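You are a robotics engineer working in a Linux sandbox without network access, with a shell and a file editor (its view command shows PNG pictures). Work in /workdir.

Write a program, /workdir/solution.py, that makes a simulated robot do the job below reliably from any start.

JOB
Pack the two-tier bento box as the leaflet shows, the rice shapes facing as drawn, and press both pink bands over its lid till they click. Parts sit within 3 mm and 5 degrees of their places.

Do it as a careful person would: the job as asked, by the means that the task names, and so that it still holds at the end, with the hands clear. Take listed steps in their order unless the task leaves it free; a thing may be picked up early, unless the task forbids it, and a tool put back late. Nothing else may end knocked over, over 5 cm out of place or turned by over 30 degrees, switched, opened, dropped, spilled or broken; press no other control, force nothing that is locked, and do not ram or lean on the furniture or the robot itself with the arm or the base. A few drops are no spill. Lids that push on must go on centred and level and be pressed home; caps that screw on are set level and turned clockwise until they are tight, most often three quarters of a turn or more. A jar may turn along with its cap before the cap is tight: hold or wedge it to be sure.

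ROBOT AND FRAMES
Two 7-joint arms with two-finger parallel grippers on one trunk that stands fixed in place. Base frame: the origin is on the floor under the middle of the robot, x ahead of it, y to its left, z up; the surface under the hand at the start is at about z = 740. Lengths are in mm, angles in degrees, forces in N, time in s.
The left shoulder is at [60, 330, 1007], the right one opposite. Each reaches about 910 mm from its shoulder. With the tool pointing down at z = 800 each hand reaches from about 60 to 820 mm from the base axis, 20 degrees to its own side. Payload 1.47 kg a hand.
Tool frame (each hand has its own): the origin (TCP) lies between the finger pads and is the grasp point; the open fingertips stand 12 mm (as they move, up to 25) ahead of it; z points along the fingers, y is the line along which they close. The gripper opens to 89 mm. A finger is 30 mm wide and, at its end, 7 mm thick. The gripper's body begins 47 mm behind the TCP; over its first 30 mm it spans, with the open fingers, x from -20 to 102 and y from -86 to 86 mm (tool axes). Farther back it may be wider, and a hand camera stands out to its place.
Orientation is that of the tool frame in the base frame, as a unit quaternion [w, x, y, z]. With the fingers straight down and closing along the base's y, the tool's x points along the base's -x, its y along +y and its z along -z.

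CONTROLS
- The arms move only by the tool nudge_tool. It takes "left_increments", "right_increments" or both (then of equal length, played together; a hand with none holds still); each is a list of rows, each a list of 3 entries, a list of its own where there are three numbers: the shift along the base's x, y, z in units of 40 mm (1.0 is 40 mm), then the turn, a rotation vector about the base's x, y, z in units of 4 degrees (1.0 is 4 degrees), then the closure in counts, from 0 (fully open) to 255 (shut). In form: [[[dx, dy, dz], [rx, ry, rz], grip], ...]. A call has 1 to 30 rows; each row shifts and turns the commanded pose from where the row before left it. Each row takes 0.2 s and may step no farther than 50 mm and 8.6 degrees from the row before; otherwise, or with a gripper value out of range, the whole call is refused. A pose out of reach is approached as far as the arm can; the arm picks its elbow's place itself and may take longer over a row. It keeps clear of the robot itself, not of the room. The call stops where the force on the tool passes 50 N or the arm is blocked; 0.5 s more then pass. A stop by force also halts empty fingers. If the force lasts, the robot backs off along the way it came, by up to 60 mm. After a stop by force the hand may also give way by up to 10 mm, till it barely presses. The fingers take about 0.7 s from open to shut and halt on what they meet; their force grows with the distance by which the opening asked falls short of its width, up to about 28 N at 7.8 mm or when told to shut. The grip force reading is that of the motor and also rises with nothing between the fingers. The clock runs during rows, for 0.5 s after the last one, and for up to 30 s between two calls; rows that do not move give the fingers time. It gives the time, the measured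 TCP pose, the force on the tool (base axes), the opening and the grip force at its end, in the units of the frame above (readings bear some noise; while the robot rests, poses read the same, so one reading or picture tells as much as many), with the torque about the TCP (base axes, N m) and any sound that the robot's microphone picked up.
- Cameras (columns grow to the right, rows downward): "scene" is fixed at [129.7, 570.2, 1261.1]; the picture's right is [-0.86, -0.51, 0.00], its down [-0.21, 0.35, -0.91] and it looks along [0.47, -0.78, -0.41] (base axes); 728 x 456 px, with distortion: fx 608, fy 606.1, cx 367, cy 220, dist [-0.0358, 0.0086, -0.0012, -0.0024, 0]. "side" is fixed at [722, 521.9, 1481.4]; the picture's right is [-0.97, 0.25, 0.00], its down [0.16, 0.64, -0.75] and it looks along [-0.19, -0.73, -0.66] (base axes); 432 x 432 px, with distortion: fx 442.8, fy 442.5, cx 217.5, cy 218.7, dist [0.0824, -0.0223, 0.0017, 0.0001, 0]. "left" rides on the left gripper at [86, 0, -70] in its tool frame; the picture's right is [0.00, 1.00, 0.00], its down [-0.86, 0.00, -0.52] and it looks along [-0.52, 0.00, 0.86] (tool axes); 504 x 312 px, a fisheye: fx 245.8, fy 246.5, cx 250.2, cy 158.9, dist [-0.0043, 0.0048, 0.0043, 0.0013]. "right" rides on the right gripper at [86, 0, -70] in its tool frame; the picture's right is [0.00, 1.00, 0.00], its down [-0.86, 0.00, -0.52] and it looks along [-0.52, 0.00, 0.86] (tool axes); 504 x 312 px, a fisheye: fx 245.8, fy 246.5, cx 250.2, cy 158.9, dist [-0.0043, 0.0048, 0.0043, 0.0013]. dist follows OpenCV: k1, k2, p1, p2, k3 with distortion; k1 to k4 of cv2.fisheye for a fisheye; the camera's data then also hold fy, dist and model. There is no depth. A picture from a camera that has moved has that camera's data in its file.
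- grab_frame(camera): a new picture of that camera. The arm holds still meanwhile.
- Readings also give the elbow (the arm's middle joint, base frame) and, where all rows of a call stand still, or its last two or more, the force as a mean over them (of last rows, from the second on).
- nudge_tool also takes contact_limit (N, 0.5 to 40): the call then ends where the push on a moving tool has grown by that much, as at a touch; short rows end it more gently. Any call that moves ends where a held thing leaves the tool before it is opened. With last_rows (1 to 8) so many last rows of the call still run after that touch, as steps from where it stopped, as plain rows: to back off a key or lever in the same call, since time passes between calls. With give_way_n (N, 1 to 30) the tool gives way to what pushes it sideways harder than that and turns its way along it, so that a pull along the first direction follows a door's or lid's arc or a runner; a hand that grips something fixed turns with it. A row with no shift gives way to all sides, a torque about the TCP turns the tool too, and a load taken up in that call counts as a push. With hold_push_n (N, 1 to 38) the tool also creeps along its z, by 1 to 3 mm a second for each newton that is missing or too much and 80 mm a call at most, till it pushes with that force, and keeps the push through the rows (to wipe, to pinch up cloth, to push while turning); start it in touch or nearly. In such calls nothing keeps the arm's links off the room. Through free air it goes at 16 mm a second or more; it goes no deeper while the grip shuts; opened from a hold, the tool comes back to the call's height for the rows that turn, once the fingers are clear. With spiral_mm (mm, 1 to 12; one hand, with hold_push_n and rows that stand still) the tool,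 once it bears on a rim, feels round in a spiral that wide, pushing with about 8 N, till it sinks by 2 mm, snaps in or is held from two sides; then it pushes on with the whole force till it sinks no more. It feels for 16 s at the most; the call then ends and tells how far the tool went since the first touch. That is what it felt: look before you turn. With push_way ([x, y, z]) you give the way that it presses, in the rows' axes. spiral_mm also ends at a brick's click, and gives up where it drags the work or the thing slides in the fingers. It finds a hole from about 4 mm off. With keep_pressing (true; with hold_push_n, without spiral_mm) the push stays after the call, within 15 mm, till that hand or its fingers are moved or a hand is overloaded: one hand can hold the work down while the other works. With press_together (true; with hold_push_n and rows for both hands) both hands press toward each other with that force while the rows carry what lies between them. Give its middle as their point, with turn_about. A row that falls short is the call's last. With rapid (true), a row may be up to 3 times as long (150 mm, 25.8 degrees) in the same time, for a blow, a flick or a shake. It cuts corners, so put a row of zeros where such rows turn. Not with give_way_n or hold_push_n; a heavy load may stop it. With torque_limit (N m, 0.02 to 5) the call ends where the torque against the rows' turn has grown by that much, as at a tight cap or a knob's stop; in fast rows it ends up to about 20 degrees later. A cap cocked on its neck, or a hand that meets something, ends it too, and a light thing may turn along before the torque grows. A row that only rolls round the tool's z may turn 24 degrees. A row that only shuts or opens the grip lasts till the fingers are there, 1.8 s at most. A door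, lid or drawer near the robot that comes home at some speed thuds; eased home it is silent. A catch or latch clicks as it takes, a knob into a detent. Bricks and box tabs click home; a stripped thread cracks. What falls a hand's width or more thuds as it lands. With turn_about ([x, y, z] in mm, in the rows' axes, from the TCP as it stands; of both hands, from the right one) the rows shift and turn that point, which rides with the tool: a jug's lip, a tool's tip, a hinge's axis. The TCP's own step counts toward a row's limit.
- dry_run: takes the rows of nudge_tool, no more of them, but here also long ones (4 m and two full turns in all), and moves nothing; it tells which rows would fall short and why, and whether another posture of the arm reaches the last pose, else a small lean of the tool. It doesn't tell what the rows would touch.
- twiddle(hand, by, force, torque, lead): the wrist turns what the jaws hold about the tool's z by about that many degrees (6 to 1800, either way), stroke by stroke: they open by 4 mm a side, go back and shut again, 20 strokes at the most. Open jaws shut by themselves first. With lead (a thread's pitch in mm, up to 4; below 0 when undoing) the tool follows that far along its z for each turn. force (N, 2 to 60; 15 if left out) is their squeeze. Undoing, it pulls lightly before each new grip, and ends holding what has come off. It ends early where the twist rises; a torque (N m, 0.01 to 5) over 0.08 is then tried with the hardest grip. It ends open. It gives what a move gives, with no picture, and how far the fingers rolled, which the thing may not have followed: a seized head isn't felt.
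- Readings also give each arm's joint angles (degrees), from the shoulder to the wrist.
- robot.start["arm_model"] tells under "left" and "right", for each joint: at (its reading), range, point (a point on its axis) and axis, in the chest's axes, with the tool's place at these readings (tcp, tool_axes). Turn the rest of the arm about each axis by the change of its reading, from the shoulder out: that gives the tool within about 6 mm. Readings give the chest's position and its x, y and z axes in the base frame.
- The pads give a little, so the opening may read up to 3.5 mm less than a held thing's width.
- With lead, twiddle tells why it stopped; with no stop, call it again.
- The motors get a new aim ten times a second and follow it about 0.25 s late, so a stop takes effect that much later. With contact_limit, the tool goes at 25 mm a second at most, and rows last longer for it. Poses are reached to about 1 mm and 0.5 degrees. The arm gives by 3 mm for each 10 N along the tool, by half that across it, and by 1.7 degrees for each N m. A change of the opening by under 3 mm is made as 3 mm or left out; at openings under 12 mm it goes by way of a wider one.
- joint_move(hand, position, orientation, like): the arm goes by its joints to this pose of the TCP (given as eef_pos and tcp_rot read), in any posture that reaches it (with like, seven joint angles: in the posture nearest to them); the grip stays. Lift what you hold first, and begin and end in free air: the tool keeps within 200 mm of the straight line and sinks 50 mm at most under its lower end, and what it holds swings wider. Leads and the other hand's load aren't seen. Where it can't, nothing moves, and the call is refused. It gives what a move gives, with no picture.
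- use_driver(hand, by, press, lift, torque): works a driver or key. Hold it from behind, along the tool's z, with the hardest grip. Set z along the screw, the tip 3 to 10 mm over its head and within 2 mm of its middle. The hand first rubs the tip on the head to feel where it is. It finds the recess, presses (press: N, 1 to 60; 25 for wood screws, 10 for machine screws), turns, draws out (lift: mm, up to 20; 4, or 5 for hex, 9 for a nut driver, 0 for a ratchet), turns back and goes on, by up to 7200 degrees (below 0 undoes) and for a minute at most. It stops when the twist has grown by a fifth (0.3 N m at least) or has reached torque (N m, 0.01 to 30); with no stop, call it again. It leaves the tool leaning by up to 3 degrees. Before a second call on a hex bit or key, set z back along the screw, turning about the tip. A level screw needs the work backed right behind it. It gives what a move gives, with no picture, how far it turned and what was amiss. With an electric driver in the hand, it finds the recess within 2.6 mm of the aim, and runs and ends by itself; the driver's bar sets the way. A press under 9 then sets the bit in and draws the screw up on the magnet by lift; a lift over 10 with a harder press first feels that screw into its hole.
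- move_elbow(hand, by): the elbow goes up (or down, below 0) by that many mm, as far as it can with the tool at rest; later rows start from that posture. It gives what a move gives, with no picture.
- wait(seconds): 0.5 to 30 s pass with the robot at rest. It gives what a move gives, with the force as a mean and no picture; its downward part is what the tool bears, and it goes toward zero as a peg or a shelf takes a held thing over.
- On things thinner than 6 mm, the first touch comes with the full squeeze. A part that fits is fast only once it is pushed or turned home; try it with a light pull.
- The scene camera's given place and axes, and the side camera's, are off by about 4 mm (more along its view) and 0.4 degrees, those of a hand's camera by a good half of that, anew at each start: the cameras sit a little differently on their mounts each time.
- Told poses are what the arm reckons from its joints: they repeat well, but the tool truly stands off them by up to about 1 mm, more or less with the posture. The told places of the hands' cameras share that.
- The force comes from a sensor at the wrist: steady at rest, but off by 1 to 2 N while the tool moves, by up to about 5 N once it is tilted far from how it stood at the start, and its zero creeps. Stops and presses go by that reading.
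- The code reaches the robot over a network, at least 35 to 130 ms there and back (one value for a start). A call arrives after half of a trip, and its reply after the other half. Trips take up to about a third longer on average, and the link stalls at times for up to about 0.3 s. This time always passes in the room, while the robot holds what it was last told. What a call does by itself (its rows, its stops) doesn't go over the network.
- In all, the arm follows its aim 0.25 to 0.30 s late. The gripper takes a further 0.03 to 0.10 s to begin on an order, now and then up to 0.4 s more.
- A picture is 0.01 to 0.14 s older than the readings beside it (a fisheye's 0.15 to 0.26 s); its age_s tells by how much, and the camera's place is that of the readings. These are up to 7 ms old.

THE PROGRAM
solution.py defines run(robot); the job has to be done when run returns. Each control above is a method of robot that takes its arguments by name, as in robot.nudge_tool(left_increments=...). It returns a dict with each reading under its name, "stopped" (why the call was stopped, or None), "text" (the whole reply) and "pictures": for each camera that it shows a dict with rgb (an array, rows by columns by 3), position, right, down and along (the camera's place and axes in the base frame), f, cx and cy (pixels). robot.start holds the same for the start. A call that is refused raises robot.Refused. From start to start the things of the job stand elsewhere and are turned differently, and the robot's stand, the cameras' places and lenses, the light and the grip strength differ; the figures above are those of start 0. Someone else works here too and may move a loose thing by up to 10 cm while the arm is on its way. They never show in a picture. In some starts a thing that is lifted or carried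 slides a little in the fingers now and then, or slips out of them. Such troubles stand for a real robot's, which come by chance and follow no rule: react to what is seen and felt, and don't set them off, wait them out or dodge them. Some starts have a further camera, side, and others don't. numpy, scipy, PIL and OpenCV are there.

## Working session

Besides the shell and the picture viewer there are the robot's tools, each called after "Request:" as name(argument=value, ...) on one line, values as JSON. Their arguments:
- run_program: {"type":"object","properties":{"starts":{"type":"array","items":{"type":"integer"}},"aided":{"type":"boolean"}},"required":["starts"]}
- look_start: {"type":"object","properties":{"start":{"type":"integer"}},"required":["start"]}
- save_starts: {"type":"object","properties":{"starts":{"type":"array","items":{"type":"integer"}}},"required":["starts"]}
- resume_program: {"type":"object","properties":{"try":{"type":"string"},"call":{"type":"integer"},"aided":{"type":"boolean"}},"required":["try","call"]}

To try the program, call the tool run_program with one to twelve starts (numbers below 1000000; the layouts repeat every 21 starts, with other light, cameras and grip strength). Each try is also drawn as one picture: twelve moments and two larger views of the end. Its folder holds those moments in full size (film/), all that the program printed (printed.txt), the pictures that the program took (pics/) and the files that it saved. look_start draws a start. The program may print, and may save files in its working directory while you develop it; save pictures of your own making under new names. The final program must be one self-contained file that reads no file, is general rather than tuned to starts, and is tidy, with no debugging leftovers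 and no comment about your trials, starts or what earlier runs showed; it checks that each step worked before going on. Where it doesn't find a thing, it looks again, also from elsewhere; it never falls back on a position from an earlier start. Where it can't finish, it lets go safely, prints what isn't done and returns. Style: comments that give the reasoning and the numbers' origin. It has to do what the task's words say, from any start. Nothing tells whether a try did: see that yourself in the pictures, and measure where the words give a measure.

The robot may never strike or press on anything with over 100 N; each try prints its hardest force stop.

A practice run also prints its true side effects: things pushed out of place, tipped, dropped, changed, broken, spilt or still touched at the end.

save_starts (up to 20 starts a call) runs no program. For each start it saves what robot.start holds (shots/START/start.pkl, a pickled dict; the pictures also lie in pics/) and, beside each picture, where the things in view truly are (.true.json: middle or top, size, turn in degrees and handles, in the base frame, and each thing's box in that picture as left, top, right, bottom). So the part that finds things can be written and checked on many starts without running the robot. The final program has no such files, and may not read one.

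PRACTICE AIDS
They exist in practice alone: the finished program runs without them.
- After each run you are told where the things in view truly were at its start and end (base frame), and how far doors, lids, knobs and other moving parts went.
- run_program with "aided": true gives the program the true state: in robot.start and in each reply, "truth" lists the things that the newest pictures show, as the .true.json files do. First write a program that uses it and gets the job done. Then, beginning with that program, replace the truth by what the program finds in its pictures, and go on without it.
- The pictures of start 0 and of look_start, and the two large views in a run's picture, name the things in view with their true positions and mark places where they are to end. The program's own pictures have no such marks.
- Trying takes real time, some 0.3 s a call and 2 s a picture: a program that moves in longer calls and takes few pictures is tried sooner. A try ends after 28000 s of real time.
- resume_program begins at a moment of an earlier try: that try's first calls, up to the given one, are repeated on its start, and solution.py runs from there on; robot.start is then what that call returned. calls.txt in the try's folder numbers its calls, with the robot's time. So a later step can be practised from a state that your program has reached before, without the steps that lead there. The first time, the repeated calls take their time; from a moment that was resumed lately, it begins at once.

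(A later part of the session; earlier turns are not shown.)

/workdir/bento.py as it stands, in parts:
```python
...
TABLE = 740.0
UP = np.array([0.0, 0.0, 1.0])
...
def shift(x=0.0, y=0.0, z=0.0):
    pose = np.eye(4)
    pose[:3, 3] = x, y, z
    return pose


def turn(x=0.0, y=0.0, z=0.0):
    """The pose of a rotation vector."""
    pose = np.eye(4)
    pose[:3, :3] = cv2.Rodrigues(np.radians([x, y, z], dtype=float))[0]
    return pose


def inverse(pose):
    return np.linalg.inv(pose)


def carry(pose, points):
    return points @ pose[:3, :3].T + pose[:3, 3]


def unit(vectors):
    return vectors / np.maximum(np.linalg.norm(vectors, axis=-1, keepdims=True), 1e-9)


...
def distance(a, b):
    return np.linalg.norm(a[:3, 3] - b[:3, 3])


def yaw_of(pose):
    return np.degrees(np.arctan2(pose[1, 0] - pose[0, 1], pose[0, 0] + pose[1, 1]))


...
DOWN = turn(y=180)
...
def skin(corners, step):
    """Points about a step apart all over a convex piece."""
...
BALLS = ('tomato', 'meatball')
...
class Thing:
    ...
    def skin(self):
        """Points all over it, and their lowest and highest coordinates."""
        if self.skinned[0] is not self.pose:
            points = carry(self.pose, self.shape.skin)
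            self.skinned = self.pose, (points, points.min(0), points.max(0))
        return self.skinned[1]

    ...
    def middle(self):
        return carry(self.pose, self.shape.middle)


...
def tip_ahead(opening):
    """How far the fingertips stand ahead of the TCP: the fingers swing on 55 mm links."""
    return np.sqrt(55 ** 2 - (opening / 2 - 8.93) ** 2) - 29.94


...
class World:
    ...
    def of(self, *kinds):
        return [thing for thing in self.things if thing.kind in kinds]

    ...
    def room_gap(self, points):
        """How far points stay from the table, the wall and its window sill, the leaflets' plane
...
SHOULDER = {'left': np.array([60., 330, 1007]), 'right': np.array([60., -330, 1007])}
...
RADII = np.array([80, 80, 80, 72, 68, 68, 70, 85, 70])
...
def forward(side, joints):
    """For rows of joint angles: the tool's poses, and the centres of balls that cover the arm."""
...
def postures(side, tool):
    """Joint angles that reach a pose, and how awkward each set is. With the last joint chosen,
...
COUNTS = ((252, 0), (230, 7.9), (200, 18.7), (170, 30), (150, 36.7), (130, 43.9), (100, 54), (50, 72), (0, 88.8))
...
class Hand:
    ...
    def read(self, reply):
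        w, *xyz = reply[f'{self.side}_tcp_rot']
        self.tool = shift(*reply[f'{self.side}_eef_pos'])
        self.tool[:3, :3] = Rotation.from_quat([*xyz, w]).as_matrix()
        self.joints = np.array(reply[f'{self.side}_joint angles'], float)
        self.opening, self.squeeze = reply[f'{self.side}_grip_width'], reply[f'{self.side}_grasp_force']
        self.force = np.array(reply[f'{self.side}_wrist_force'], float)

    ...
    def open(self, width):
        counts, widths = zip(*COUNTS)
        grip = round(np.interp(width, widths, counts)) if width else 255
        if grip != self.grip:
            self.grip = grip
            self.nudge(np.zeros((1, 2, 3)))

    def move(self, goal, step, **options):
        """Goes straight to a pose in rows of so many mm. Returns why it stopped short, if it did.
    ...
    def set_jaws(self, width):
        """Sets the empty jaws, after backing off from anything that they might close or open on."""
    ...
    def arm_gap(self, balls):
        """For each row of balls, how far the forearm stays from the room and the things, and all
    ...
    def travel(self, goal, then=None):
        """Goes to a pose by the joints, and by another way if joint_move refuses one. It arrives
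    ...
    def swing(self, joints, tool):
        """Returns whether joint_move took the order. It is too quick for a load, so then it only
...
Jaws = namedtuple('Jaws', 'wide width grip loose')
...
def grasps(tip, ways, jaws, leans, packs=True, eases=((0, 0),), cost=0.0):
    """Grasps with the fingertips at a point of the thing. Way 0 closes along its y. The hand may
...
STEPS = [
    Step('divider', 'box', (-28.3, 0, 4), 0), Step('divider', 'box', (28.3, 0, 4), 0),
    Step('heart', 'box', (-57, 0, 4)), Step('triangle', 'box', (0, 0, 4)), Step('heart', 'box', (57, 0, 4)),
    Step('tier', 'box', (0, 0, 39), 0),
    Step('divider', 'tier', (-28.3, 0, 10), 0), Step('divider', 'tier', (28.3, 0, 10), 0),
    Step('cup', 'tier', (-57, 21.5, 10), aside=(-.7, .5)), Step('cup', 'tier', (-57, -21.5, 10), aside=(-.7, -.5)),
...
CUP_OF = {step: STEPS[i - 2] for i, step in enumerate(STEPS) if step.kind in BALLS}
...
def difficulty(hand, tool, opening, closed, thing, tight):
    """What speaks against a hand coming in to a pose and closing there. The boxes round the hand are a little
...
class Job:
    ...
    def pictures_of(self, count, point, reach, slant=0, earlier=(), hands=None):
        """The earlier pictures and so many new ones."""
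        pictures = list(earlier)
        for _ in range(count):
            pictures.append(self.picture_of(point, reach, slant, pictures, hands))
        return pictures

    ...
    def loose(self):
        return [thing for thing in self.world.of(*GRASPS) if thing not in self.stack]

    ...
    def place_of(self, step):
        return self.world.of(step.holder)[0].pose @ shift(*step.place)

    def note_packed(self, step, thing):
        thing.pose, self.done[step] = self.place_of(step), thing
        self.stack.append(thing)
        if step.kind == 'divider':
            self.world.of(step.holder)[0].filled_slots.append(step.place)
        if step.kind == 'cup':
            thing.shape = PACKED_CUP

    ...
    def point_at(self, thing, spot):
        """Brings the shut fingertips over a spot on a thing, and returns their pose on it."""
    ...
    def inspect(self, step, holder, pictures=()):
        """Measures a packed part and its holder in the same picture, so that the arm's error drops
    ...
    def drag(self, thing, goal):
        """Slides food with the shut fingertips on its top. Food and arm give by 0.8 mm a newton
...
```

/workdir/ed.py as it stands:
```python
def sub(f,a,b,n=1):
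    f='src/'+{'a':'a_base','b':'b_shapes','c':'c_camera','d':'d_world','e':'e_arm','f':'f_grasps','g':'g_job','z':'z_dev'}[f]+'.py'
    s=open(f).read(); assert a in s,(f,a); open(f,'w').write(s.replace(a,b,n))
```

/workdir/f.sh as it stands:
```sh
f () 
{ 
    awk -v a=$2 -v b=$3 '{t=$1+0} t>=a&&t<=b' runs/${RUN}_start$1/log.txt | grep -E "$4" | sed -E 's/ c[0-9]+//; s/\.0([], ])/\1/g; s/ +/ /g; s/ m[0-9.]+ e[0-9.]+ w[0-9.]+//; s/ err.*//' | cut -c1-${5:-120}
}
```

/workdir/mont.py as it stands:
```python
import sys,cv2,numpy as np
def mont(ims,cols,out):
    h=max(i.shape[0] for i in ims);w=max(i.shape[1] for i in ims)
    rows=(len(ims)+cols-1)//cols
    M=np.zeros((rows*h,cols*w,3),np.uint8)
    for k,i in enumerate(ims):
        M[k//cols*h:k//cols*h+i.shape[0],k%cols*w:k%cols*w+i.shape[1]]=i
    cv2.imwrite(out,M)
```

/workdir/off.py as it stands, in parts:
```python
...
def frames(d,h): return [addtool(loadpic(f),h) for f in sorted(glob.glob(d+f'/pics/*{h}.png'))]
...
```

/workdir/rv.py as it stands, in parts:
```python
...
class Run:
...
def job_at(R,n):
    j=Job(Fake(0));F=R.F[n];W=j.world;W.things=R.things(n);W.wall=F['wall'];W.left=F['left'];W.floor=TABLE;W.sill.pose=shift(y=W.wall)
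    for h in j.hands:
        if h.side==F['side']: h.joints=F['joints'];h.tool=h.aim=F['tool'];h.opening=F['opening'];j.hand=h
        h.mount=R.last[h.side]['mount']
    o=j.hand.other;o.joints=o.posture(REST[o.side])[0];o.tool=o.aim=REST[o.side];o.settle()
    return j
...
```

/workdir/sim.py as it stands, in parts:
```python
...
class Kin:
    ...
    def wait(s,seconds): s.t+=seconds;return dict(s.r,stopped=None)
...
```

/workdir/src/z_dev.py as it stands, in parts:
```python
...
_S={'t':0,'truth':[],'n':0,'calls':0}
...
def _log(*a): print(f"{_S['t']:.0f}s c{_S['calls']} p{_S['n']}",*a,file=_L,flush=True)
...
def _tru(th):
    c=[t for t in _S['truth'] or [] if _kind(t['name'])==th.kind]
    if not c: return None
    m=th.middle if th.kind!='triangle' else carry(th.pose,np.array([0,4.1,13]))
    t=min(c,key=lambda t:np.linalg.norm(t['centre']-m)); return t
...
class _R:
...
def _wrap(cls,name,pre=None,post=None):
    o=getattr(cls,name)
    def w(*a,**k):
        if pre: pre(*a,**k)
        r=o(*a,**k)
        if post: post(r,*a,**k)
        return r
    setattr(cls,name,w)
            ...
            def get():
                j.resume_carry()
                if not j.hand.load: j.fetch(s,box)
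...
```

```bash
cd /workdir && cp -r src src_046 && cat > p29.py <<'E'
from ed import sub
sub('f','''        'lid': [(-68, -32, 15), (68, 32, 15)], 'band': [(0, 0, 100)]}
''','''        'lid': [(-68, -32, 15), (68, 32, 15)], 'band': [(0, 0, 100)]}
# Ways of setting the shut fingertips on a point; only for want of room do they stand aside.
TOUCHES = [touch for aside in (0, -7, 7) for touch in
           grasps((0, 0, 0), range(0, 360, 90), Jaws(0, 0, 0, 0), (0,), eases=((aside, 0),), cost=abs(aside))]
# A ball would roll under them, so its top is wedged between the two, one behind the other along x.
WEDGES = [wedge for gap in (18, 15, 12) for wedge in
          grasps((0, 0, (13 ** 2 - gap ** 2 / 4) ** .5 - 13), (90, 270), Jaws(*[gap] * 4), (0,), cost=-gap / 5)]
''')
sub('g','''    def point_at(self, thing, spot):
        """Brings the shut fingertips over a spot on a thing, and returns their pose on it."""
        tools = [spot @ turn(z=yaw) @ DOWN @ shift(aside, 0, -tip_ahead(0))
                 for aside in (0, -7, 7) for yaw in range(0, 360, 90)]
        tool = min(tools, key=lambda tool: difficulty(self.hand, tool, 0, 0, thing, 1) + distance(tool, tools[0]))
        self.hand.set_jaws(0)
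''','''    def point_at(self, thing, spot):
        """Brings the fingertips over a spot on a thing, and returns their pose on it."""
        touch = min(WEDGES if thing.kind in BALLS else TOUCHES,
                    key=lambda touch: touch.cost + difficulty(self.hand, spot @ touch.pose, *touch.jaws[:2], thing, 1))
        tool = spot @ touch.pose
        self.hand.set_jaws(touch.jaws.width)
''')
sub('g','''        tool = self.point_at(thing, shift(*thing.middle[:2], thing.skin[2][2] - depth) @ turn(z=yaw_of(goal)))
''','''        yaw = np.degrees(np.arctan2(way[1], way[0])) if thing.kind in BALLS else yaw_of(goal)
        tool = self.point_at(thing, shift(*thing.middle[:2], thing.skin[2][2] - depth) @ turn(z=yaw))
''')
sub('g','"""Slides food with the shut fingertips on its top.','"""Slides food with the fingertips on its top.')
E
python p29.py; sh build.sh; cat src/z_dev.py | head -75; grep -n "^ *88[0-9]s" runs/046_start23/log.txt | head; grep -n "^ *104[0-9]s" runs/046_start23/log.txt | head -5; sed -n '570,580p' runs/046_start23/calls.txt | cut -c1-150
```

```text
# ---- dev hooks
import time as _t, traceback as _tb, pickle as _pk
_K={'bento box':'box','bento lid':'lid','cherry tomato':'tomato','green divider':'divider','heart onigiri':'heart','meatball':'meatball','omelette roll':'roll','orange food cup':'cup','triangle onigiri':'triangle','upper bento tier':'tier','fish cake':'fish cake'}
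def _kind(n): return _K.get(n) or ('band' if 'band' in n else 'pot' if 'pot' in n or 'sauce' in n else n)
_S={'t':0,'truth':[],'n':0,'calls':0}
_L=open('log.txt','w')
def _log(*a): print(f"{_S['t']:.0f}s c{_S['calls']} p{_S['n']}",*a,file=_L,flush=True)
def _f(p): return f"{p[0,3]:.1f},{p[1,3]:.1f},{p[2,3]:.1f} y{yaw_of(p):.1f} t{tilt_of(p):.1f}"
def _tru(th):
    c=[t for t in _S['truth'] or [] if _kind(t['name'])==th.kind]
    if not c: return None
    m=th.middle if th.kind!='triangle' else carry(th.pose,np.array([0,4.1,13]))
    t=min(c,key=lambda t:np.linalg.norm(t['centre']-m)); return t
def _ts(th):
    t=_tru(th)
    if not t: return ''
    e=th.middle-t['centre']
    return f"| true {t['centre']} y{t['yaw']} t{t['tilt']} err {e.round(1)}"+(f" dy{wrap(yaw_of(th.pose)-t['yaw'],th.shape.repeat):.1f}" if th.shape.repeat else '')
class _R:
    def __init__(s,r): s.r=r;s.start=r.start;s.Refused=r.Refused
    def __getattr__(s,n):
        def g(**k):
            r=getattr(s.r,n)(**k);_S['calls']+=1;_S['t']=r.get('time_s',_S['t'])
            if n=='grab_frame': _S['n']+=1;_S['truth']=r.get('truth')
            if r.get('stopped') or r.get('heard'): _log('   ..',n,(r.get('stopped') or '').replace('; the commanded pose now lies on the row\'s line, as far along as the tool got','').replace('the force on the tool changed by as much as was asked','touch'),r.get('heard') or '',[ (r[h+'_eef_pos'],r[h+'_wrist_force']) for h in('left','right') if h+'_increments' in k or k.get('hand')==h])
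            return r
        return g
def _wrap(cls,name,pre=None,post=None):
    o=getattr(cls,name)
    def w(*a,**k):
        if pre: pre(*a,**k)
        r=o(*a,**k)
        if post: post(r,*a,**k)
        return r
    setattr(cls,name,w)
_fit=fit
def fit(*a,**k):
    r=_fit(*a,**k);_S['fit']=r;return r
def _m(): r=_S['fit'];return f"m{r.merit:.2f} e{r.edges:.2f} w{r.weakest:.2f}"
_fr=[]
def _frame(r,h): _fr.append({k:v for k,v in r.items() if k!='rgb'}|{'side':h.side,'joints':h.joints,'left':h.world.left,'n':_S['n'],'truth':_S['truth'],'mount':h.mount,'white':h.white,'things':[(t.kind,t.pose) for t in h.world.things],'wall':h.world.wall})
_wrap(Hand,'frame',post=_frame)
_wrap(World,'explain',post=lambda r,*a:_S.__setitem__('ex',r))
_wrap(Job,'survey',post=lambda r,j:_log('survey wall',j.world.wall,'leaf',j.world.things[0].pose[:2,3],' '.join(f"{t.kind}:{t.score:.2f}" for t in j.world.things[1:])))
_wrap(Job,'pack',pre=lambda j,s:_log('==',s.kind,s.place))
_wrap(Job,'locate',post=lambda r,j,t:_log(' locate',t.kind,_f(t.pose),f"m{_S['ex'].merit:.2f}",_ts(t)))
_wrap(Job,'set_aside',pre=lambda j,t,*a:_log(' ASIDE',t.kind))
_wrap(Job,'make_room',pre=lambda j,t,*a:_log(' ROOM',t.kind))
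_wrap(Job,'take',pre=lambda j,c:_log(' take',c.hand.side,_f(c.thing.pose@inverse(c.held)@DOWN),np.array(c.jaws)))
_wrap(Hand,'grasp',pre=lambda h,t,*a:_log('  hover',_f(t.pose),_m(),_ts(t)),post=lambda r,h,*a:_log('  grip',h.opening,h.squeeze,h.force))
_wrap(Job,'check_load',pre=lambda j:j.hand.load and _S.get('ln')!=_S['n'] and (_S.__setitem__('ln',_S['n']) or _log('  load',j.hand.opening,j.hand.squeeze,_ts(j.hand.load) if j.plan.release is not None else '')))
def _press(h,o=Hand.press):
    n=h.nudge;t=[];p=h.tool[:3,3].copy()
    def w(*a,**k): r=n(*a,**k);t.append(f"{h.tool[:3,3]-p}{h.force.round()}");return r
    h.nudge=w;r=o(h);del h.nudge;_log('  PRESS',r,*t[1::2][-6:],t[-2]);return r
Hand.press=_press
_wrap(Hand,'shut',post=lambda r,h,w:h.squeeze<1.2 and w!=24 and _log('  weak',w,h.opening,h.squeeze))
_wrap(Job,'measure_stack',post=lambda r,j,h,p:_log('  stack','' if r else 'MOVED',_f(h.pose),_m(),_ts(h)))
_wrap(Job,'let_go',pre=lambda j,*a:_log('  release',_f(j.hand.tool@j.hand.held),j.hand.force,j.hand.squeeze))
def _err(r,j,s,h,t):
    a,b=_tru(h),_tru(t);x=''
    if a and b: x=f"true {(turn(z=-yaw_of(h.pose))[:3,:3]@(np.array(b['centre'])-a['centre']-(t.kind=='triangle')*4.1*turn(z=b['yaw'])[:3,1]))[:2]-s.place[:2]} y{b['yaw']-a['yaw']} t{b['tilt']} z{b['foot_top_z'][0]}"
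    _log('  RESULT',t.kind,r,_f(inverse(h.pose@shift(*s.place))@t.pose),_m() if t.kind not in BALLS else f"mo{_S['mo'][-1]:.2f}",x)
_wrap(Job,'inspect',post=lambda r,j,s,h,*a:_err(r,j,s,h,j.done[s]))
_wrap(Job,'press_home',post=lambda r,j,t:_log(' FEEL',t.kind,r,_ts(t)))
_wrap(Job,'is_reversed',post=lambda r,j,t,w:_log(' REVERSED',t.kind,r,np.round(_S.pop('face',[]),3).tolist(),_ts(t)))
_mo=mottle
def mottle(*a): r=_mo(*a);_S['mo']=[r];return r
def _rec(f):
    def g(*a): r=f(*a);_S.setdefault('face',[]).append(r);return r
    return g
rings,roughness=_rec(rings),_rec(roughness)
_wrap(Job,'drag',pre=lambda j,t,g:_log(' DRAG',t.kind))
161:880s c595 p82   stack  342.0,-37.6,779.0 y-89.6 t0.0 m0.34 e0.55 w0.51 | true [342.0, -38.0, 804.0] y90.0 t0 err [0.  0.4 0.5] dy0.4
162:884s c598 p83   stack  341.8,-37.9,779.0 y-89.7 t0.0 m0.30 e0.47 w0.43 | true [342.0, -38.0, 804.0] y90.0 t0 err [-0.2  0.1  0.5] dy0.3
163:884s c598 p83   RESULT meatball [3.2 0. ] 2.2,2.3,0.0 y0.0 t0.0 mo0.29 true [0.8 1.7] y-12.0 t76 z787.0
164:884s c598 p83   stack  342.1,-37.8,779.0 y-89.8 t0.0 m0.34 e0.47 w0.43 | true [342.0, -38.0, 804.0] y90.0 t0 err [0.1 0.2 0.5] dy0.2
165:884s c598 p83   RESULT cup [1.1 0. ] 0.7,0.9,0.0 y-0.0 t0.0 m0.40 e0.44 w0.37 true [ 0.1 -0.3] y-251.0 t0 z789.0
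166:884s c598 p83  DRAG meatball
167:889s c602 p83    .. nudge_tool stopped in row 5 (right hand): touch  [([365.7, 17.4, 842.0], [0.3, 0.7, 1.1])]
207:1042s c712 p100   stack  342.0,-37.0,779.0 y-89.9 t0.0 m0.33 e0.53 w0.47 | true [342.0, -37.0, 804.0] y90.0 t0 err [0.  0.  0.5] dy0.1
208:1042s c712 p100   RESULT tomato [1.5 0. ] -1.3,-0.8,0.0 y-0.0 t0.0 mo0.34 true [-1.4 -1.4] y24.0 t0 z793.0
209:1042s c712 p100   stack  342.0,-37.0,779.0 y-89.9 t0.0 m0.33 e0.53 w0.47 | true [342.0, -37.0, 804.0] y90.0 t0 err [0.  0.  0.5] dy0.1
210:1042s c712 p100   RESULT cup [0.7 0. ] 0.2,-0.6,0.0 y-0.0 t0.0 m0.43 e0.50 w0.47 true [-0.1 -0.4] y-213.0 t0 z789.0
211:1042s c712 p100 == roll (0, 21.5, 10)
570 848.6 s nudge_tool
571 849.6 s joint_move
572 851.3 s nudge_tool
573 852.4 s joint_move
574 854.2 s nudge_tool
575 855.4 s joint_move
576 857.7 s nudge_tool
577 858.8 s joint_move
578 859.9 s wait
579 859.9 s grab_frame
580 861.3 s nudge_tool
```

```bash
cd /workdir && sed -n 76,120p src/z_dev.py; cat > mkres.py <<'E'
# mkres.py RUN_START pic nsteps body.py -> solution.py that restores the job at that picture and runs body(job)
import sys,pickle,numpy as np
run,st=sys.argv[1].split('_');n=int(sys.argv[2]);k=int(sys.argv[3])
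Fs=pickle.load(open(f'runs/{run}_start{st}/frames.pkl','rb'));F=[f for f in Fs if f['n']==n][0];last={f['side']:f for f in Fs}
D=dict(things=[(a,p.tolist()) for a,p in F['things']],wall=float(F['wall']),left=float(F['left']),mount={s:f['mount'].tolist() for s,f in last.items()},white={s:f['white'].tolist() for s,f in last.items()},side=F['side'],k=k)
open('solution.py','w').write(open('bento.py').read()+open('src/z_dev.py').read()+f'''
_D={D!r}
'''+open(sys.argv[4]).read()+'''
def _run(robot):
    j=Job(robot);W=j.world;W.things=[Thing(a,np.array(p)) for a,p in _D['things']];W.wall,W.left,W.floor=_D['wall'],_D['left'],TABLE;W.sill.pose=shift(y=W.wall)
    for h in j.hands:
        h.mount,h.white=np.array(_D['mount'][h.side]),np.array(_D['white'][h.side]);c,w=zip(*COUNTS);h.grip=round(np.interp(h.opening,w,c))
        if h.side==_D['side']: j.hand=h
    j.stack=W.of('box')
    for s in STEPS[:_D['k']]:
        t=min((t for t in j.loose() if t.kind==s.kind),key=lambda t:distance(t.pose,j.place_of(s)));p=t.pose;j.note_packed(s,t);t.pose=p
    body(j)
''')
E
cat > b1.py <<'E'
def body(j):
    h,=j.world.of('tier');s=STEPS[10]
    def m(s):
        t=j.done[s];P=j.pictures_of(2,carry(t.pose,26*UP),138)
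        out=[]
        for q in s,CUP_OF[s]:
            o=[]
            for p in P: j.inspect(q,h,[p]*3);o.append((inverse(j.place_of(q))@j.done[q].pose)[:2,3])
            out.append(np.mean(o,0));j.done[q].pose=j.place_of(q)@shift(*out[-1])
        return np.array(out)
    for s,goals in (STEPS[10],[(0,0),(0,-2),(0,0),(2,0),(0,0),(-2,0),(0,0),(1.5,1.5),(0,0),(0,0)]),(STEPS[11],[(0,0),(0,2),(2,0),(0,0)]):
        a=m(s)
        for g in goals:
            j.drag(j.done[s],j.place_of(s)@shift(*g));b=m(s)
            _log('EXP',s.kind,'asked',(g-a[0]).round(1),'ball',(b-a)[0].round(1),'cup',(b-a)[1].round(1),'now',b.round(1).tolist(),'t',_tru(j.done[s])['tilt'],_S.get('w'));a=b
_wrap(Job,'point_at',post=lambda r,j,*a:_S.__setitem__('w',[j.hand.opening]))
_wrap(Hand,'move',post=lambda r,h,g,s,**k:k and _S.get('w',[]).append(h.force.tolist()))
E
python mkres.py 046_23 100 12 b1.py
```

```text
_o=Setback.__init__
def _sb(s,*a): _o(s,*a);_log(' SETBACK',a[0][:60],_m() if 'fit' in _S else '')
Setback.__init__=_sb
np.set_printoptions(precision=1,suppress=True,linewidth=200)
def _gl(r,h,j):
    d=h.joints-j;e=np.linalg.norm((forward(h.side,h.joints)[1]-forward(h.side,j)[1])[0,0]);g=h.arm_gap(forward(h.side,h.joints)[1])[0]
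    if e>50 or g<0 or distance(h.tool,h.aim)>4: _log('  drift',d,f"elbow {e:.0f} gap {g:.0f} off {distance(h.tool,h.aim):.1f}")
_wrap(Hand,'glide',post=_gl)
_run=run
DRILL=None
def _drop(j,lean,h):
    H=j.hand;t=H.load;x,y,_=j.world.clear_places(t,(450,-200),np.eye(4))[0]
    j.plan.step=None
    for yaw in range(0,360,45):
        g=shift(x,y,TABLE+h)@turn(z=yaw)@turn(*lean)@inverse(H.held)
        if H.route(g): H.travel(g);break
    t.traces.insert(0,t.pose);w=j.plan.jaws;H.open(w.wide);H.shut(w.grip);_log(' FORCED',t.kind)
    try: j.recover()
    except Setback: pass
def _drill(robot):
    j=Job(robot);j.persist(j.survey);j.persist(j.bring_box);box=j.stack[0];rng=np.random.default_rng(int(abs(j.hands[0].mount[0,3])*1e3))
    for what in DRILL:
        kind=what.rstrip('!');s=next(s for s in STEPS if s.kind==kind);s=s._replace(holder='box',place=(*s.place[:2],s.place[2]+{'box':0,'tier':39,'lid':84}[s.holder]));_log('==',what)
        try:
            if what[-1]=='!':
                t=j.world.of(kind)[0];t.fallen=True;j.is_reversed=lambda *a:j.__dict__.pop('is_reversed') and True
            else:
                j.persist(j.fetch,s,box);_drop(j,(0,25) if kind in('divider','band') else 50*unit(rng.normal(size=2)),25 if kind=='divider' else 60)
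            def get():
                j.resume_carry()
                if not j.hand.load: j.fetch(s,box)
            j.persist(get);t=j.plan.thing;j.persist(lambda:j.hand.load and j.put_down(j.plan.origin));t.fallen=False;t.passed_over=9
            j.picture_of(t.middle,200);_log(' DRILL',kind,_ts(t))
        except Setback: _log(' DRILL FAILED',kind)
    j.persist(j.finish)
def run(robot):
    t0=_t.time()
    import threading,os,sys
    def bark():
        _log('WATCHDOG',''.join(_tb.format_stack(sys._current_frames()[me]))[-1500:]);_pk.dump(_fr,open('frames.pkl','wb'));os._exit(1)
    me=threading.get_ident();dog=threading.Timer(4200,bark);dog.daemon=True;dog.start()
    try: (_drill if DRILL else _run)(_R(robot))
    except Exception: _log(_tb.format_exc()[-900:]);print('CRASH',_tb.format_exc()[-100:])
    dog.cancel();_pk.dump(_fr,open('frames.pkl','wb'))
    print(f"end {_S['t']:.0f}s calls {_S['calls']} pics {_S['n']} real {_t.time()-t0:.0f}")
```

Request:
resume_program(try="046_start23", call=712, aided=true)

```text
start 23: the program ran to its end; ended at 1042 s after 0 calls; force stops 0; side effects: none; picture: runs/047_start23/film.png
truly, at the start (base frame, mm): bento box middle [669.0, -218.0, 763.0], turned -88.0 degrees; upper bento tier middle [766.0, 22.0, 766.0], turned 104.0 degrees; bento lid middle [800.0, -225.0, 760.0], turned -92.0 degrees; green divider middle [621.0, 39.0, 764.0], turned -84.0 degrees; green divider middle [625.0, -1.0, 764.0], turned -84.0 degrees; green divider middle [629.0, -41.0, 764.0], turned -84.0 degrees; green divider middle [633.0, -80.0, 764.0], turned -84.0 degrees; heart onigiri middle [538.0, -438.0, 762.0], turned 136.0 degrees; heart onigiri middle [574.0, -527.0, 762.0], turned 35.0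 degrees; triangle onigiri middle [826.0, -516.0, 762.0], turned 81.0 degrees; orange food cup middle [547.0, -114.0, 750.0], turned -12.0 degrees; omelette roll middle [610.0, -421.0, 762.0], turned -57.0 degrees; orange food cup middle [654.0, -524.0, 759.0], turned -17.0 degrees; omelette roll middle [691.0, -422.0, 762.0], turned -5.0 degrees; cherry tomato middle [405.0, -381.0, 752.0], turned 85.0 degrees; meatball middle [837.0, -342.0, 753.0], turned -27.0 degrees
truly, at the end (base frame, mm): bento box middle [341.0, -37.0, 762.0], turned -90.0 degrees; upper bento tier middle [342.0, -37.0, 804.0], turned 90.0 degrees; bento lid middle [800.0, -225.0, 760.0], turned -92.0 degrees; green divider middle [342.0, -8.0, 805.0], turned -90.0 degrees; green divider middle [341.0, -9.0, 760.0], turned 90.0 degrees; green divider middle [342.0, -65.0, 760.0], turned 90.0 degrees; green divider middle [342.0, -65.0, 805.0], turned 90.0 degrees; heart onigiri middle [341.0, 20.0, 757.0], turned -90.0 degrees; heart onigiri middle [341.0, -95.0, 757.0], turned -90.0 degrees; triangle onigiri middle [340.0, -34.0, 757.0], turned 30.0 degrees; orange food cup middle [364.0, 21.0, 799.0], turned -161.0 degrees; omelette roll middle [610.0, -421.0, 762.0], turned -57.0 degrees; orange food cup middle [320.0, 20.0, 799.0], turned -123.0 degrees; omelette roll middle [691.0, -422.0, 762.0], turned -5.0 degrees; cherry tomato middle [319.0, 21.0, 805.0], turned 114.0 degrees; meatball middle [366.0, 20.0, 806.0], turned 79.0 degrees
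CRASH lens = robot.start['pictures'][side]
                ~~~~~~~~~~~~~~~~~~~~~~~^^^^^^
KeyError: 'left'

end 0s calls 0 pics 0 real 0
```

```bash
cd /workdir && python - <<'E'
s=open('mkres.py').read()
s=s.replace("side=F['side'],k=k)","side=F['side'],k=k,lens={s:{a:np.array(f[a]).tolist() for a in('f','fy','cx','cy','dist')} for s,f in last.items()})")
s=s.replace("    j=Job(robot);","    robot.start=dict(robot.wait(seconds=.5),pictures={s:dict(l,rgb=np.zeros((312,504,3))) for s,l in _D['lens'].items()})\n    j=Job(robot);")
open('mkres.py','w').write(s)
E
python mkres.py 046_23 100 12 b1.py
```

```text
(no output)
```

Request:
resume_program(try="046_start23", call=712, aided=true)

```text
start 23: the program ran to its end; ended at 1379 s after 244 calls; force stops 0; side effects: none; picture: runs/048_start23/film.png
truly, at the start (base frame, mm): bento box middle [669.0, -218.0, 763.0], turned -88.0 degrees; upper bento tier middle [766.0, 22.0, 766.0], turned 104.0 degrees; bento lid middle [800.0, -225.0, 760.0], turned -92.0 degrees; green divider middle [621.0, 39.0, 764.0], turned -84.0 degrees; green divider middle [625.0, -1.0, 764.0], turned -84.0 degrees; green divider middle [629.0, -41.0, 764.0], turned -84.0 degrees; green divider middle [633.0, -80.0, 764.0], turned -84.0 degrees; heart onigiri middle [538.0, -438.0, 762.0], turned 136.0 degrees; heart onigiri middle [574.0, -527.0, 762.0], turned 35.0 degrees; triangle onigiri middle [826.0, -516.0, 762.0], turned 81.0 degrees; orange food cup middle [547.0, -114.0, 750.0], turned -12.0 degrees; omelette roll middle [610.0, -421.0, 762.0], turned -57.0 degrees; orange food cup middle [654.0, -524.0, 759.0], turned -17.0 degrees; omelette roll middle [691.0, -422.0, 762.0], turned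 -5.0 degrees; cherry tomato middle [405.0, -381.0, 752.0], turned 85.0 degrees; meatball middle [837.0, -342.0, 753.0], turned -27.0 degrees
truly, at the end (base frame, mm): bento box middle [343.0, -36.0, 762.0], turned -91.0 degrees; upper bento tier middle [344.0, -36.0, 804.0], turned 89.0 degrees; bento lid middle [800.0, -225.0, 760.0], turned -92.0 degrees; green divider middle [345.0, -8.0, 805.0], turned -91.0 degrees; green divider middle [344.0, -64.0, 805.0], turned 89.0 degrees; orange food cup middle [364.0, 22.0, 799.0], turned -161.0 degrees; omelette roll middle [610.0, -421.0, 762.0], turned -57.0 degrees; orange food cup middle [325.0, 20.0, 799.0], turned -124.0 degrees; omelette roll middle [691.0, -422.0, 762.0], turned -5.0 degrees; cherry tomato middle [324.0, 21.0, 805.0], turned 113.0 degrees; meatball middle [366.0, 21.0, 806.0], turned 79.0 degrees; fish cake middle [689.0, -349.0, 755.0], turned 107.0 degrees; sauce pot middle [736.0, -320.0, 755.0], turned -158.0 degrees; pink band middle [499.0, -202.0, 790.0], turned -74.0 degrees; pink band middle [509.0, -296.0, 790.0], turned -118.0 degrees; heart plunger middle [535.0, 170.0, 785.0], turned -100.0 degrees
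end 1378s calls 244 pics 32 real 236
```

```bash
cd /workdir && grep -E "EXP|SETB|stopped" runs/048_start23/log.txt | cut -c1-260
```

```text
1056s c11 p2    .. nudge_tool stopped in row 5 (right hand): touch  [([366.5, 19.0, 841.8], [-1.0, 0.1, 0.7])]
1070s c22 p4 EXP meatball asked [-1.3 -3.3] ball [-1.7 -0.4] cup [-0.9 -1.3] now [[-0.4, 2.9], [-0.9, 0.2]] t 76 [12.1, [-1.0, 0.1, 0.7], [0.3, -0.1, 1.6]]
1078s c26 p4    .. nudge_tool stopped in row 5 (right hand): touch  [([367.4, 21.4, 841.2], [-0.2, 0.1, 0.7])]
1091s c37 p6 EXP meatball asked [ 0.4 -4.9] ball [ 0.8 -4.4] cup [ 0.8 -4.9] now [[0.4, -1.5], [-0.1, -4.7]] t 76 [12.4, [-0.2, 0.1, 0.7], [-0.2, 0.3, 0.1]]
1098s c41 p6    .. nudge_tool stopped in row 5 (right hand): touch  [([364.2, 20.9, 840.3], [-0.6, -0.3, 0.7])]
1111s c52 p8 EXP meatball asked [-0.4  1.5] ball [-0.5  1.2] cup [-0.5  1.7] now [[-0.1, -0.3], [-0.6, -3.0]] t 76 [15.5, [-0.6, -0.3, 0.7], [-0.5, 0.2, 0.6]]
1117s c56 p8    .. nudge_tool stopped in row 5 (right hand): touch  [([365.1, 21.6, 839.9], [-0.2, 0.0, 1.3])]
1131s c67 p10 EXP meatball asked [2.1 0.3] ball [2.2 0.1] cup [2.3 0.1] now [[2.1, -0.1], [1.8, -2.9]] t 76 [15.5, [-0.2, 0.0, 1.3], [-0.4, 0.8, 1.4]]
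1139s c72 p10    .. nudge_tool stopped in row 5 (right hand): touch  [([366.9, 18.7, 840.3], [-0.3, -0.1, 1.1])]
1155s c84 p12 EXP meatball asked [-2.1  0.1] ball [-2.1 -0.4] cup [-2.1 -0.2] now [[0.0, -0.5], [-0.3, -3.1]] t 76 [15.5, [-0.3, -0.1, 1.1], [0.1, -0.3, 1.3]]
1162s c89 p12    .. nudge_tool stopped in row 5 (right hand): touch  [([365.3, 21.4, 840.3], [-0.3, 0.5, 0.5])]
1175s c100 p14 EXP meatball asked [-2.   0.5] ball [-1.7  0.5] cup [-1.8  0.3] now [[-1.7, 0.0], [-2.1, -2.9]] t 76 [15.5, [-0.3, 0.5, 0.5], [-0.2, 0.1, 0.5]]
1182s c104 p14    .. nudge_tool stopped in row 5 (right hand): touch  [([365.4, 22.7, 840.1], [-0.1, -0.1, 1.6])]
1196s c115 p16 EXP meatball asked [ 1.7 -0. ] ball [ 1.2 -0.1] cup [ 1.4 -0. ] now [[-0.5, -0.1], [-0.7, -2.9]] t 76 [15.2, [-0.1, -0.1, 1.6], [-0.3, 1.0, 2.3]]
1203s c120 p16    .. nudge_tool stopped in row 5 (right hand): touch  [([366.1, 21.3, 839.0], [-0.2, 0.1, 0.6])]
1217s c131 p18 EXP meatball asked [2.  1.6] ball [1.9 0.2] cup [1.5 0.1] now [[1.4, 0.1], [0.8, -2.7]] t 76 [18.3, [-0.2, 0.1, 0.6], [-0.8, 1.4, 1.2]]
1223s c135 p18    .. nudge_tool stopped in row 5 (right hand): touch  [([367.3, 19.4, 839.8], [-0.1, 0.5, 0.7])]
1237s c146 p20 EXP meatball asked [-1.4 -0.1] ball [-1.5  0.3] cup [-1.4  0.2] now [[-0.1, 0.4], [-0.5, -2.5]] t 76 [15.5, [-0.1, 0.5, 0.7], [-0.1, 0.1, 0.1]]
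1246s c151 p20    .. nudge_tool stopped in row 5 (right hand): touch  [([367.7, 21.4, 842.3], [-0.1, 0.0, 1.0])]
1261s c163 p22 EXP meatball asked [ 0.1 -0.4] ball [-0.1 -0. ] cup [0.  0.2] now [[-0.3, 0.4], [-0.5, -2.3]] t 76 [12.1, [-0.1, 0.0, 1.0], [-0.1, 0.2, -0.1]]
1298s c188 p26 EXP tomato asked [0.9 0.9] ball [1.1 0.4] cup [1.1 0.5] now [[0.2, -0.5], [1.4, -0.3]] t 0 [12.7, [-0.4, -0.3, 3.2], [-1.1, 0.6, 2.9]]
1305s c193 p26    .. nudge_tool stopped in row 5 (right hand): touch  [([323.5, 20.9, 839.4], [-0.2, 0.2, 0.6])]
1322s c205 p28 EXP tomato asked [-0.2  2.5] ball [0.3 1.9] cup [0.1 2.7] now [[0.5, 1.4], [1.5, 2.4]] t 0 [12.4, [-0.2, 0.2, 0.6], [-0.2, 0.4, 0.1]]
1332s c212 p28    .. nudge_tool stopped in row 5 (right hand): touch  [([325.5, 21.2, 838.0], [0.1, -0.2, 1.2])]
1351s c226 p30 EXP tomato asked [ 1.5 -1.4] ball [ 0.9 -0.9] cup [ 1.  -1.6] now [[1.4, 0.5], [2.5, 0.7]] t 0 [15.5, [0.1, -0.2, 1.2], [0.3, 0.3, 0.3]]
1360s c231 p30    .. nudge_tool stopped in row 5 (right hand): touch  [([325.2, 20.2, 838.2], [-0.2, -0.1, 1.4])]
1378s c244 p32 EXP tomato asked [-1.4 -0.5] ball [-1.2 -0.1] cup [-1.2  0.1] now [[0.1, 0.4], [1.3, 0.9]] t 0 [15.2, [-0.2, -0.1, 1.4], [-0.2, -0.2, 0.7]]
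```

```bash
cd /workdir && cat > p30.py <<'E'
from ed import sub
sub('g','''        (holder,), slid = self.world.of(step.holder), np.zeros(2)
''','''        holder, = self.world.of(step.holder)
''')
sub('g','''                # A ball that lies on a facet rocks back, unless it is rolled on to the next one.
                rocked = step in CUP_OF and way @ slid > .6 * slid @ slid
                self.drag(thing, shift(*way + 5.5 * rocked * unit(way)) @ thing.pose)
                slid = way
''','''                self.drag(thing, shift(*way) @ thing.pose)
''')
sub('g','''        hand.move(tool, 2, contact_limit=5)
        hand.move(shift(*way + play''','''        hand.move(tool, 2, contact_limit=4)
        hand.move(shift(*way + play''')
sub('g','''# Parts may be 3 mm and 5 degrees off; measuring them takes up to 0.8 mm and 1.3 degrees of that.
ALLOWED, WANTED = np.array([3, 5]), np.array([2.2, 3.7])''','''# Parts may be 3 mm and 5 degrees off; measuring them takes up to 1 mm and 1.3 degrees of that.
ALLOWED, WANTED = np.array([3, 5]), np.array([2, 3.7])''')
E
python p30.py; RUN=046; . ./f.sh; f 23 1052 1066 . 200; echo; f 55 225 270 . 200; echo; f 60 840 870 . 200; echo; f 44 300 345 . 200; echo; f 48 1125 1160 . 200
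```

```text
1052s p102 locate roll 609.6,-421.2,749 y-0 t0 m0.44 | true [610, -421, 762] y-57 t0
1052s p102 take right 609.6,-421.2,792.9 y165 t0 [47. 35.3 33. 37.5]
1059s p103 hover 610,-421,748.9 y-0 t0 | true [610, -421, 762] y-57 t0
1062s p103 SETBACK the jaws missed the roll
1065s p103 == roll (0, 21.5, 10)

225s p25 stack 340.3,-36.3,740 y-89.9 t0 | true [340, -37, 763] y-90 t0
225s p25 load 4.1 25.3 | true [340, -65, 820] y-90 t0
230s p25 release 340.8,-64.2,743.7 y89.9 t0 [ 0. -0.4 4.2] 25.8
233s p25 weak 12 12.7 0.1
239s p26 stack 339.9,-37,740 y-90.2 t0 | true [340, -37, 763] y-90 t0
239s p26 RESULT divider [0.2 0. ] 0,-0.2,0 y-0 t0 true [-0.3 0.1] y0 t0 z744.0
239s p26 == heart (-57, 0, 4)
248s p28 locate heart 439.5,-198.2,740 y-86.3 t0 m0.45 | true [439, -198, 753] y-86 t0
248s p28 take right 439.5,-198.2,773.9 y-86.3 t0 [53.7 40.7 38.5 47.1]
257s p29 hover 439.2,-197.8,739.6 y-86.3 t0 | true [439, -198, 753] y-86 t0
259s p29 weak 38.5 38.1 0.0
262s p29 weak 37.8 38.1 0.1
266s p29 weak 37.1 37.3 0.1
267s p29 SETBACK the jaws missed the heart
270s p29 == heart (-57, 0, 4)

844s p88 locate roll 928.8,-379.5,740 y-0 t0 m0.53 | true [929, -379, 753] y-167 t0
844s p88 ASIDE roll
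844s p88 take right 908,-385.1,772 y-165 t45 [47. 35.3 33. 42. ]
865s p89 .. nudge_tool stopped in row 5 (right hand): the arm was blocked (forearm on something outside); the commanded pose is now the measured one [([912.7, -364.2, 792.7], [-0.9, 0, 0.2])]
865s p89 SETBACK something is in the way at the roll
870s p89 == roll (0, -21.5, 10)

306s p37 locate triangle 831,-517,749 y80.7 t0 m0.55 | true [826, -516, 762] y81 t0
306s p37 ASIDE triangle
306s p37 take right 826.1,-507.7,784.7 y140.7 t24 [54.6 41.6 39.4 48. ]
323s p38 hover 830.8,-516.9,749 y80.7 t0 | true [826, -516, 762] y81 t0
325s p38 grip 40 1.6 [-0.1 -0.2 0. ]
325s p38 .. nudge_tool stopped in row 1 (right hand): the held thing left the tool; the commanded pose is now the measured one [([826, -507.8, 787], [0.1, -0.4, -0.2])]
325s p38 SETBACK the right hand did not get there (stopped in row 1 (right ha
328s p38 load 40 1.7 
328s p38 == triangle (0, 0, 4)

1134s p111 locate fish cake 400,-317.3,740 y-105.1 t0 m0.33 
1134s p111 take right 400,-317.3,777.5 y-165.1 t0 [46. 33.8 31. 36. ]
1142s p112 hover 400.4,-317.5,740.2 y-105.1 t0 
1145s p112 grip 31.1 1.7 [0.2 0.2 0.2]
1145s p112 .. nudge_tool stopped in row 1 (right hand): the held thing left the tool; the commanded pose is now the measured one [([400.2, -317.5, 779.7], [0, 0.4, -0.5])]
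1145s p112 SETBACK the right hand did not get there (stopped in row 1 (right ha
1147s p112 load 31.1 1.6 
1147s p112 == fish cake (57, -21, 10)
1159s p113 stack 341.4,-37,779 y-90.1 t0 | true [341, -37, 804] y-90 t0
1159s p113 load 31.1 1.6 
```

```bash
cd /workdir && ls runs/046_start60 | head; tail -22 runs/046_start60/calls.txt | head -12;  grep -E "^(84|85|86)[0-9]s" runs/046_start60/log.txt | cut -c1-250; sed -n '718,730p' runs/046_start23/calls.txt; OMP_NUM_THREADS=1 python - <<'E'
from rv import *
R=Run('046_60');j=job_at(R,89);h=j.hand;print(h.joints,h.tool[:3,3],j.world.wall)
B=forward('right',h.joints)[1];print(B[0],j.world.room_gap(B)-RADII,h.arm_gap(B))
print([(t.kind,t.middle) for t in j.loose()])
R2=Run('046_23')
mont([cv2.imread(R.files[88]),cv2.imread(R2.files[102])],2,'v/a.png')
E
grep -l "forearm" runs/0[34]*/log.txt; grep -h "forearm" runs/0[34]*/log.txt | cut -c1-220
```

```text
calls.txt
film
film.png
frames.pkl
log.txt
pics
printed.txt
solution.py
626 865.9 s wait
627 869.5 s nudge_tool
628 871.9 s joint_move
629 873.1 s joint_move
630 874.1 s wait
631 874.2 s grab_frame
632 875.1 s joint_move
633 876.2 s wait
634 876.2 s grab_frame
635 878.5 s joint_move
636 880.5 s joint_move
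637 882.4 s joint_move
844s c618 p88  locate roll 928.8,-379.5,740.0 y-0.0 t0.0 m0.53 | true [929.0, -379.0, 753.0] y-167.0 t0 err [-0.2 -0.5 -0.1]
844s c618 p88  ASIDE roll
844s c618 p88  take right 908.0,-385.1,772.0 y-165.0 t45.0 [47.  35.3 33.  42. ]
865s c625 p89    .. nudge_tool stopped in row 5 (right hand): the arm was blocked (forearm on something outside); the commanded pose is now the measured one  [([912.7, -364.2, 792.7], [-0.9, 0.0, 0.2])]
865s c625 p89  SETBACK something is in the way at the roll m0.52 e0.63 w0.53
718 1052.3 s wait
719 1052.4 s grab_frame
720 1053.8 s nudge_tool
721 1055.0 s joint_move
722 1056.1 s wait
723 1056.2 s grab_frame
724 1057.2 s nudge_tool
725 1058.9 s nudge_tool
726 1060.0 s nudge_tool
727 1061.1 s wait
728 1062.1 s nudge_tool
729 1063.2 s wait
730 1065.3 s nudge_tool
[  7.5  74.6 -32.7  44.1  75.   34.4 -58.8] [ 908.3 -384.8  828. ] -498.0
[[ 355.4 -319.7 1042.2]
 [ 423.4 -330.7 1028.5]
 [ 487.8 -346.9 1009.9]
 [ 552.2 -363.1  991.4]
 [ 616.6 -379.3  972.8]
 [ 684.6 -390.3  959.1]
 [ 791.7 -416.   947.4]
 [ 866.9 -395.9  912.3]
 [ 887.6 -390.4  848.7]] [[ 36.6  25.3   9.1  18.   50.7  39.7  12.    0.4 -18.6]] [9.1]
[('box', array([339.7, -34.6, 762.5])), ('tier', array([339.7, -34.6, 804.5])), ('lid', array([ 795.5, -119.2,  759.5])), ('band', array([529.1, -95.8, 790. ])), ('band', array([ 539.8, -159.5,  790. ])), ('divider', array([339.8,  -6.2, 805.5])), ('divider', array([340.7, -62.7, 760.5])), ('divider', array([340.7,  -6.3, 760.5])), ('divider', array([339. , -62.7, 805.5])), ('roll', array([ 928.8, -379.5,  752.9])), ('roll', array([360.6, -34.5, 801.9])), ('pot', array([ 607.8, -349.6,  763. ])), ('heart', array([339.8, -91.6, 757.1])), ('heart', array([339.1,  21.9, 757.1])), ('triangle', array([340.2, -34.1, 757.1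])), ('fish cake', array([ 542.7, -424.1,  759. ])), ('cup', array([318.4,  23. , 799. ])), ('cup', array([361.5,  22.8, 799. ])), ('tomato', array([319. ,  21.8, 803. ])), ('meatball', array([360.5,  21.5, 803.3]))]
runs/045_start45/log.txt
runs/046_start60/log.txt
377s c259 p39    .. joint_move stopped (right hand): the arm was blocked (forearm on something outside); the commanded pose is now the measured one  [([420.0, -217.1, 836.5], [-0.1, -0.1, 4.5])]
865s c625 p89    .. nudge_tool stopped in row 5 (right hand): the arm was blocked (forearm on something outside); the commanded pose is now the measured one  [([912.7, -364.2, 792.7], [-0.9, 0.0, 0.2])]
```

View /workdir/v/a.png

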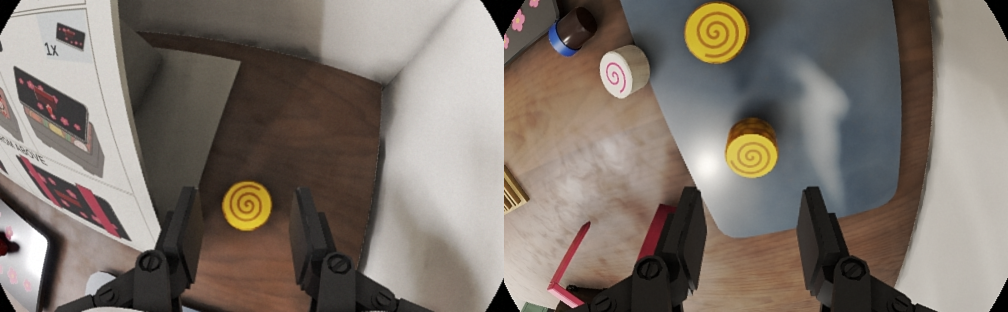

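```bash
cd /workdir && sed -n '615,626p' runs/046_start60/calls.txt; cat > b2.py <<'E'
def sw(h,q):
    B=forward(h.side,q);e=B[1][0,0]-SHOULDER[h.side];T=B[0][0]
    w=(B[1][0,1]-B[1][0,0])*5+e;lv=unit(np.cross(w,UP));ov=unit(np.cross(lv,w))
    return np.degrees(np.arctan2(e@lv,e@ov)),np.hypot(e@lv,e@ov)
def body(j):
    h=j.hand;T=h.tool.copy()
    def say(t): _log('EXP',t,h.tool[:3,3].round(),h.joints.round(),'swivel %.0f r%.0f'%sw(h,h.joints),'gap %.0f'%h.arm_gap(forward(h.side,h.joints)[1])[0])
    say('start')
    h.move(shift(z=-30)@T,25);say('-30')
    for i in range(2): h.move(shift(z=-5)@h.aim,5,contact_limit=5);say('-5')
    h.move(T,25);say('back')
    for P in (shift(-40,200,100)@T, shift(600,-200,900)@turn(z=165)@DOWN, shift(760,-200,900)@turn(z=150)@turn(y=24)@DOWN, shift(450,-200,950)@turn(z=90)@DOWN):
        try: h.travel(P)
        except Setback: continue
        J,a=postures(h.side,P);S=np.array([sw(h,q)[0] for q in J]);ok=np.abs(J-h.joints).max(1)<70
        for want in (-25,0,25):
            q=J[ok][np.abs(S[ok]-want).argmin()];h.swing(q,P);say(f'set{want}');o=[]
            for d,s,k in((-30,25,{}),(-55,5,{'contact_limit':5}),(-45,5,{}),(0,12,{})): h.move(shift(z=d)@P,s,**k);o.append(round(sw(h,h.joints)[0]))
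            say(o)
E
python mkres.py 046_60 89 13 b2.py
```

```text
615 842.0 s grab_frame
616 843.0 s joint_move
617 844.0 s wait
618 844.1 s grab_frame
619 856.5 s nudge_tool
620 858.0 s joint_move
621 859.6 s joint_move
622 860.7 s wait
623 860.8 s grab_frame
624 861.9 s nudge_tool
625 864.8 s nudge_tool
626 865.9 s wait
```

Request:
resume_program(try="046_start60", call=623, aided=true)

```text
start 60: the program ran to its end; ended at 966 s after 72 calls; force stops 0; side effects: none; picture: runs/049_start60/film.png
truly, at the start (base frame, mm): bento box middle [670.0, -125.0, 763.0], turned -90.0 degrees; upper bento tier middle [739.0, 129.0, 766.0], turned -88.0 degrees; bento lid middle [795.0, -120.0, 760.0], turned -93.0 degrees; green divider middle [576.0, 122.0, 764.0], turned -71.0 degrees; green divider middle [589.0, 84.0, 764.0], turned -71.0 degrees; green divider middle [601.0, 46.0, 764.0], turned -71.0 degrees; green divider middle [614.0, 9.0, 764.0], turned -71.0 degrees; heart onigiri middle [808.0, -285.0, 762.0], turned -10.0 degrees; heart onigiri middle [412.0, -267.0, 753.0], turned -146.0 degrees; triangle onigiri middle [551.0, -349.0, 762.0], turned -85.0 degrees; orange food cup middle [724.0, -278.0, 759.0], turned -39.0 degrees; omelette roll middle [445.0, -184.0, 753.0], turned 148.0 degrees; orange food cup middle [803.0, -425.0, 759.0], turned 95.0 degrees; omelette roll middle [929.0, -379.0, 753.0], turned -167.0 degrees; cherry tomato middle [599.0, -452.0, 752.0], turned 45.0 degrees; meatball middle [672.0, -337.0, 761.0], turned 9.0 degrees
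truly, at the end (base frame, mm): bento box middle [341.0, -36.0, 762.0], turned -90.0 degrees; upper bento tier middle [340.0, -35.0, 804.0], turned -90.0 degrees; bento lid middle [795.0, -120.0, 760.0], turned -93.0 degrees; green divider middle [340.0, -63.0, 805.0], turned -90.0 degrees; green divider middle [341.0, -64.0, 760.0], turned -90.0 degrees; green divider middle [341.0, -7.0, 760.0], turned -90.0 degrees; green divider middle [341.0, -6.0, 805.0], turned -90.0 degrees; heart onigiri middle [341.0, -93.0, 757.0], turned -90.0 degrees; heart onigiri middle [340.0, 21.0, 757.0], turned -90.0 degrees; triangle onigiri middle [339.0, -39.0, 757.0], turned 150.0 degrees; orange food cup middle [361.0, 23.0, 799.0], turned -176.0 degrees; omelette roll middle [361.0, -35.0, 802.0], turned 146.0 degrees; orange food cup middle [319.0, 24.0, 799.0], turned -24.0 degrees; cherry tomato middle [319.0, 22.0, 805.0], turned 15.0 degrees; meatball middle [361.0, 22.0, 805.0], turned -20.0 degrees; fish cake middle [543.0, -425.0, 759.0], turned -136.0 degrees
end 966s calls 72 pics 0 real 48
```

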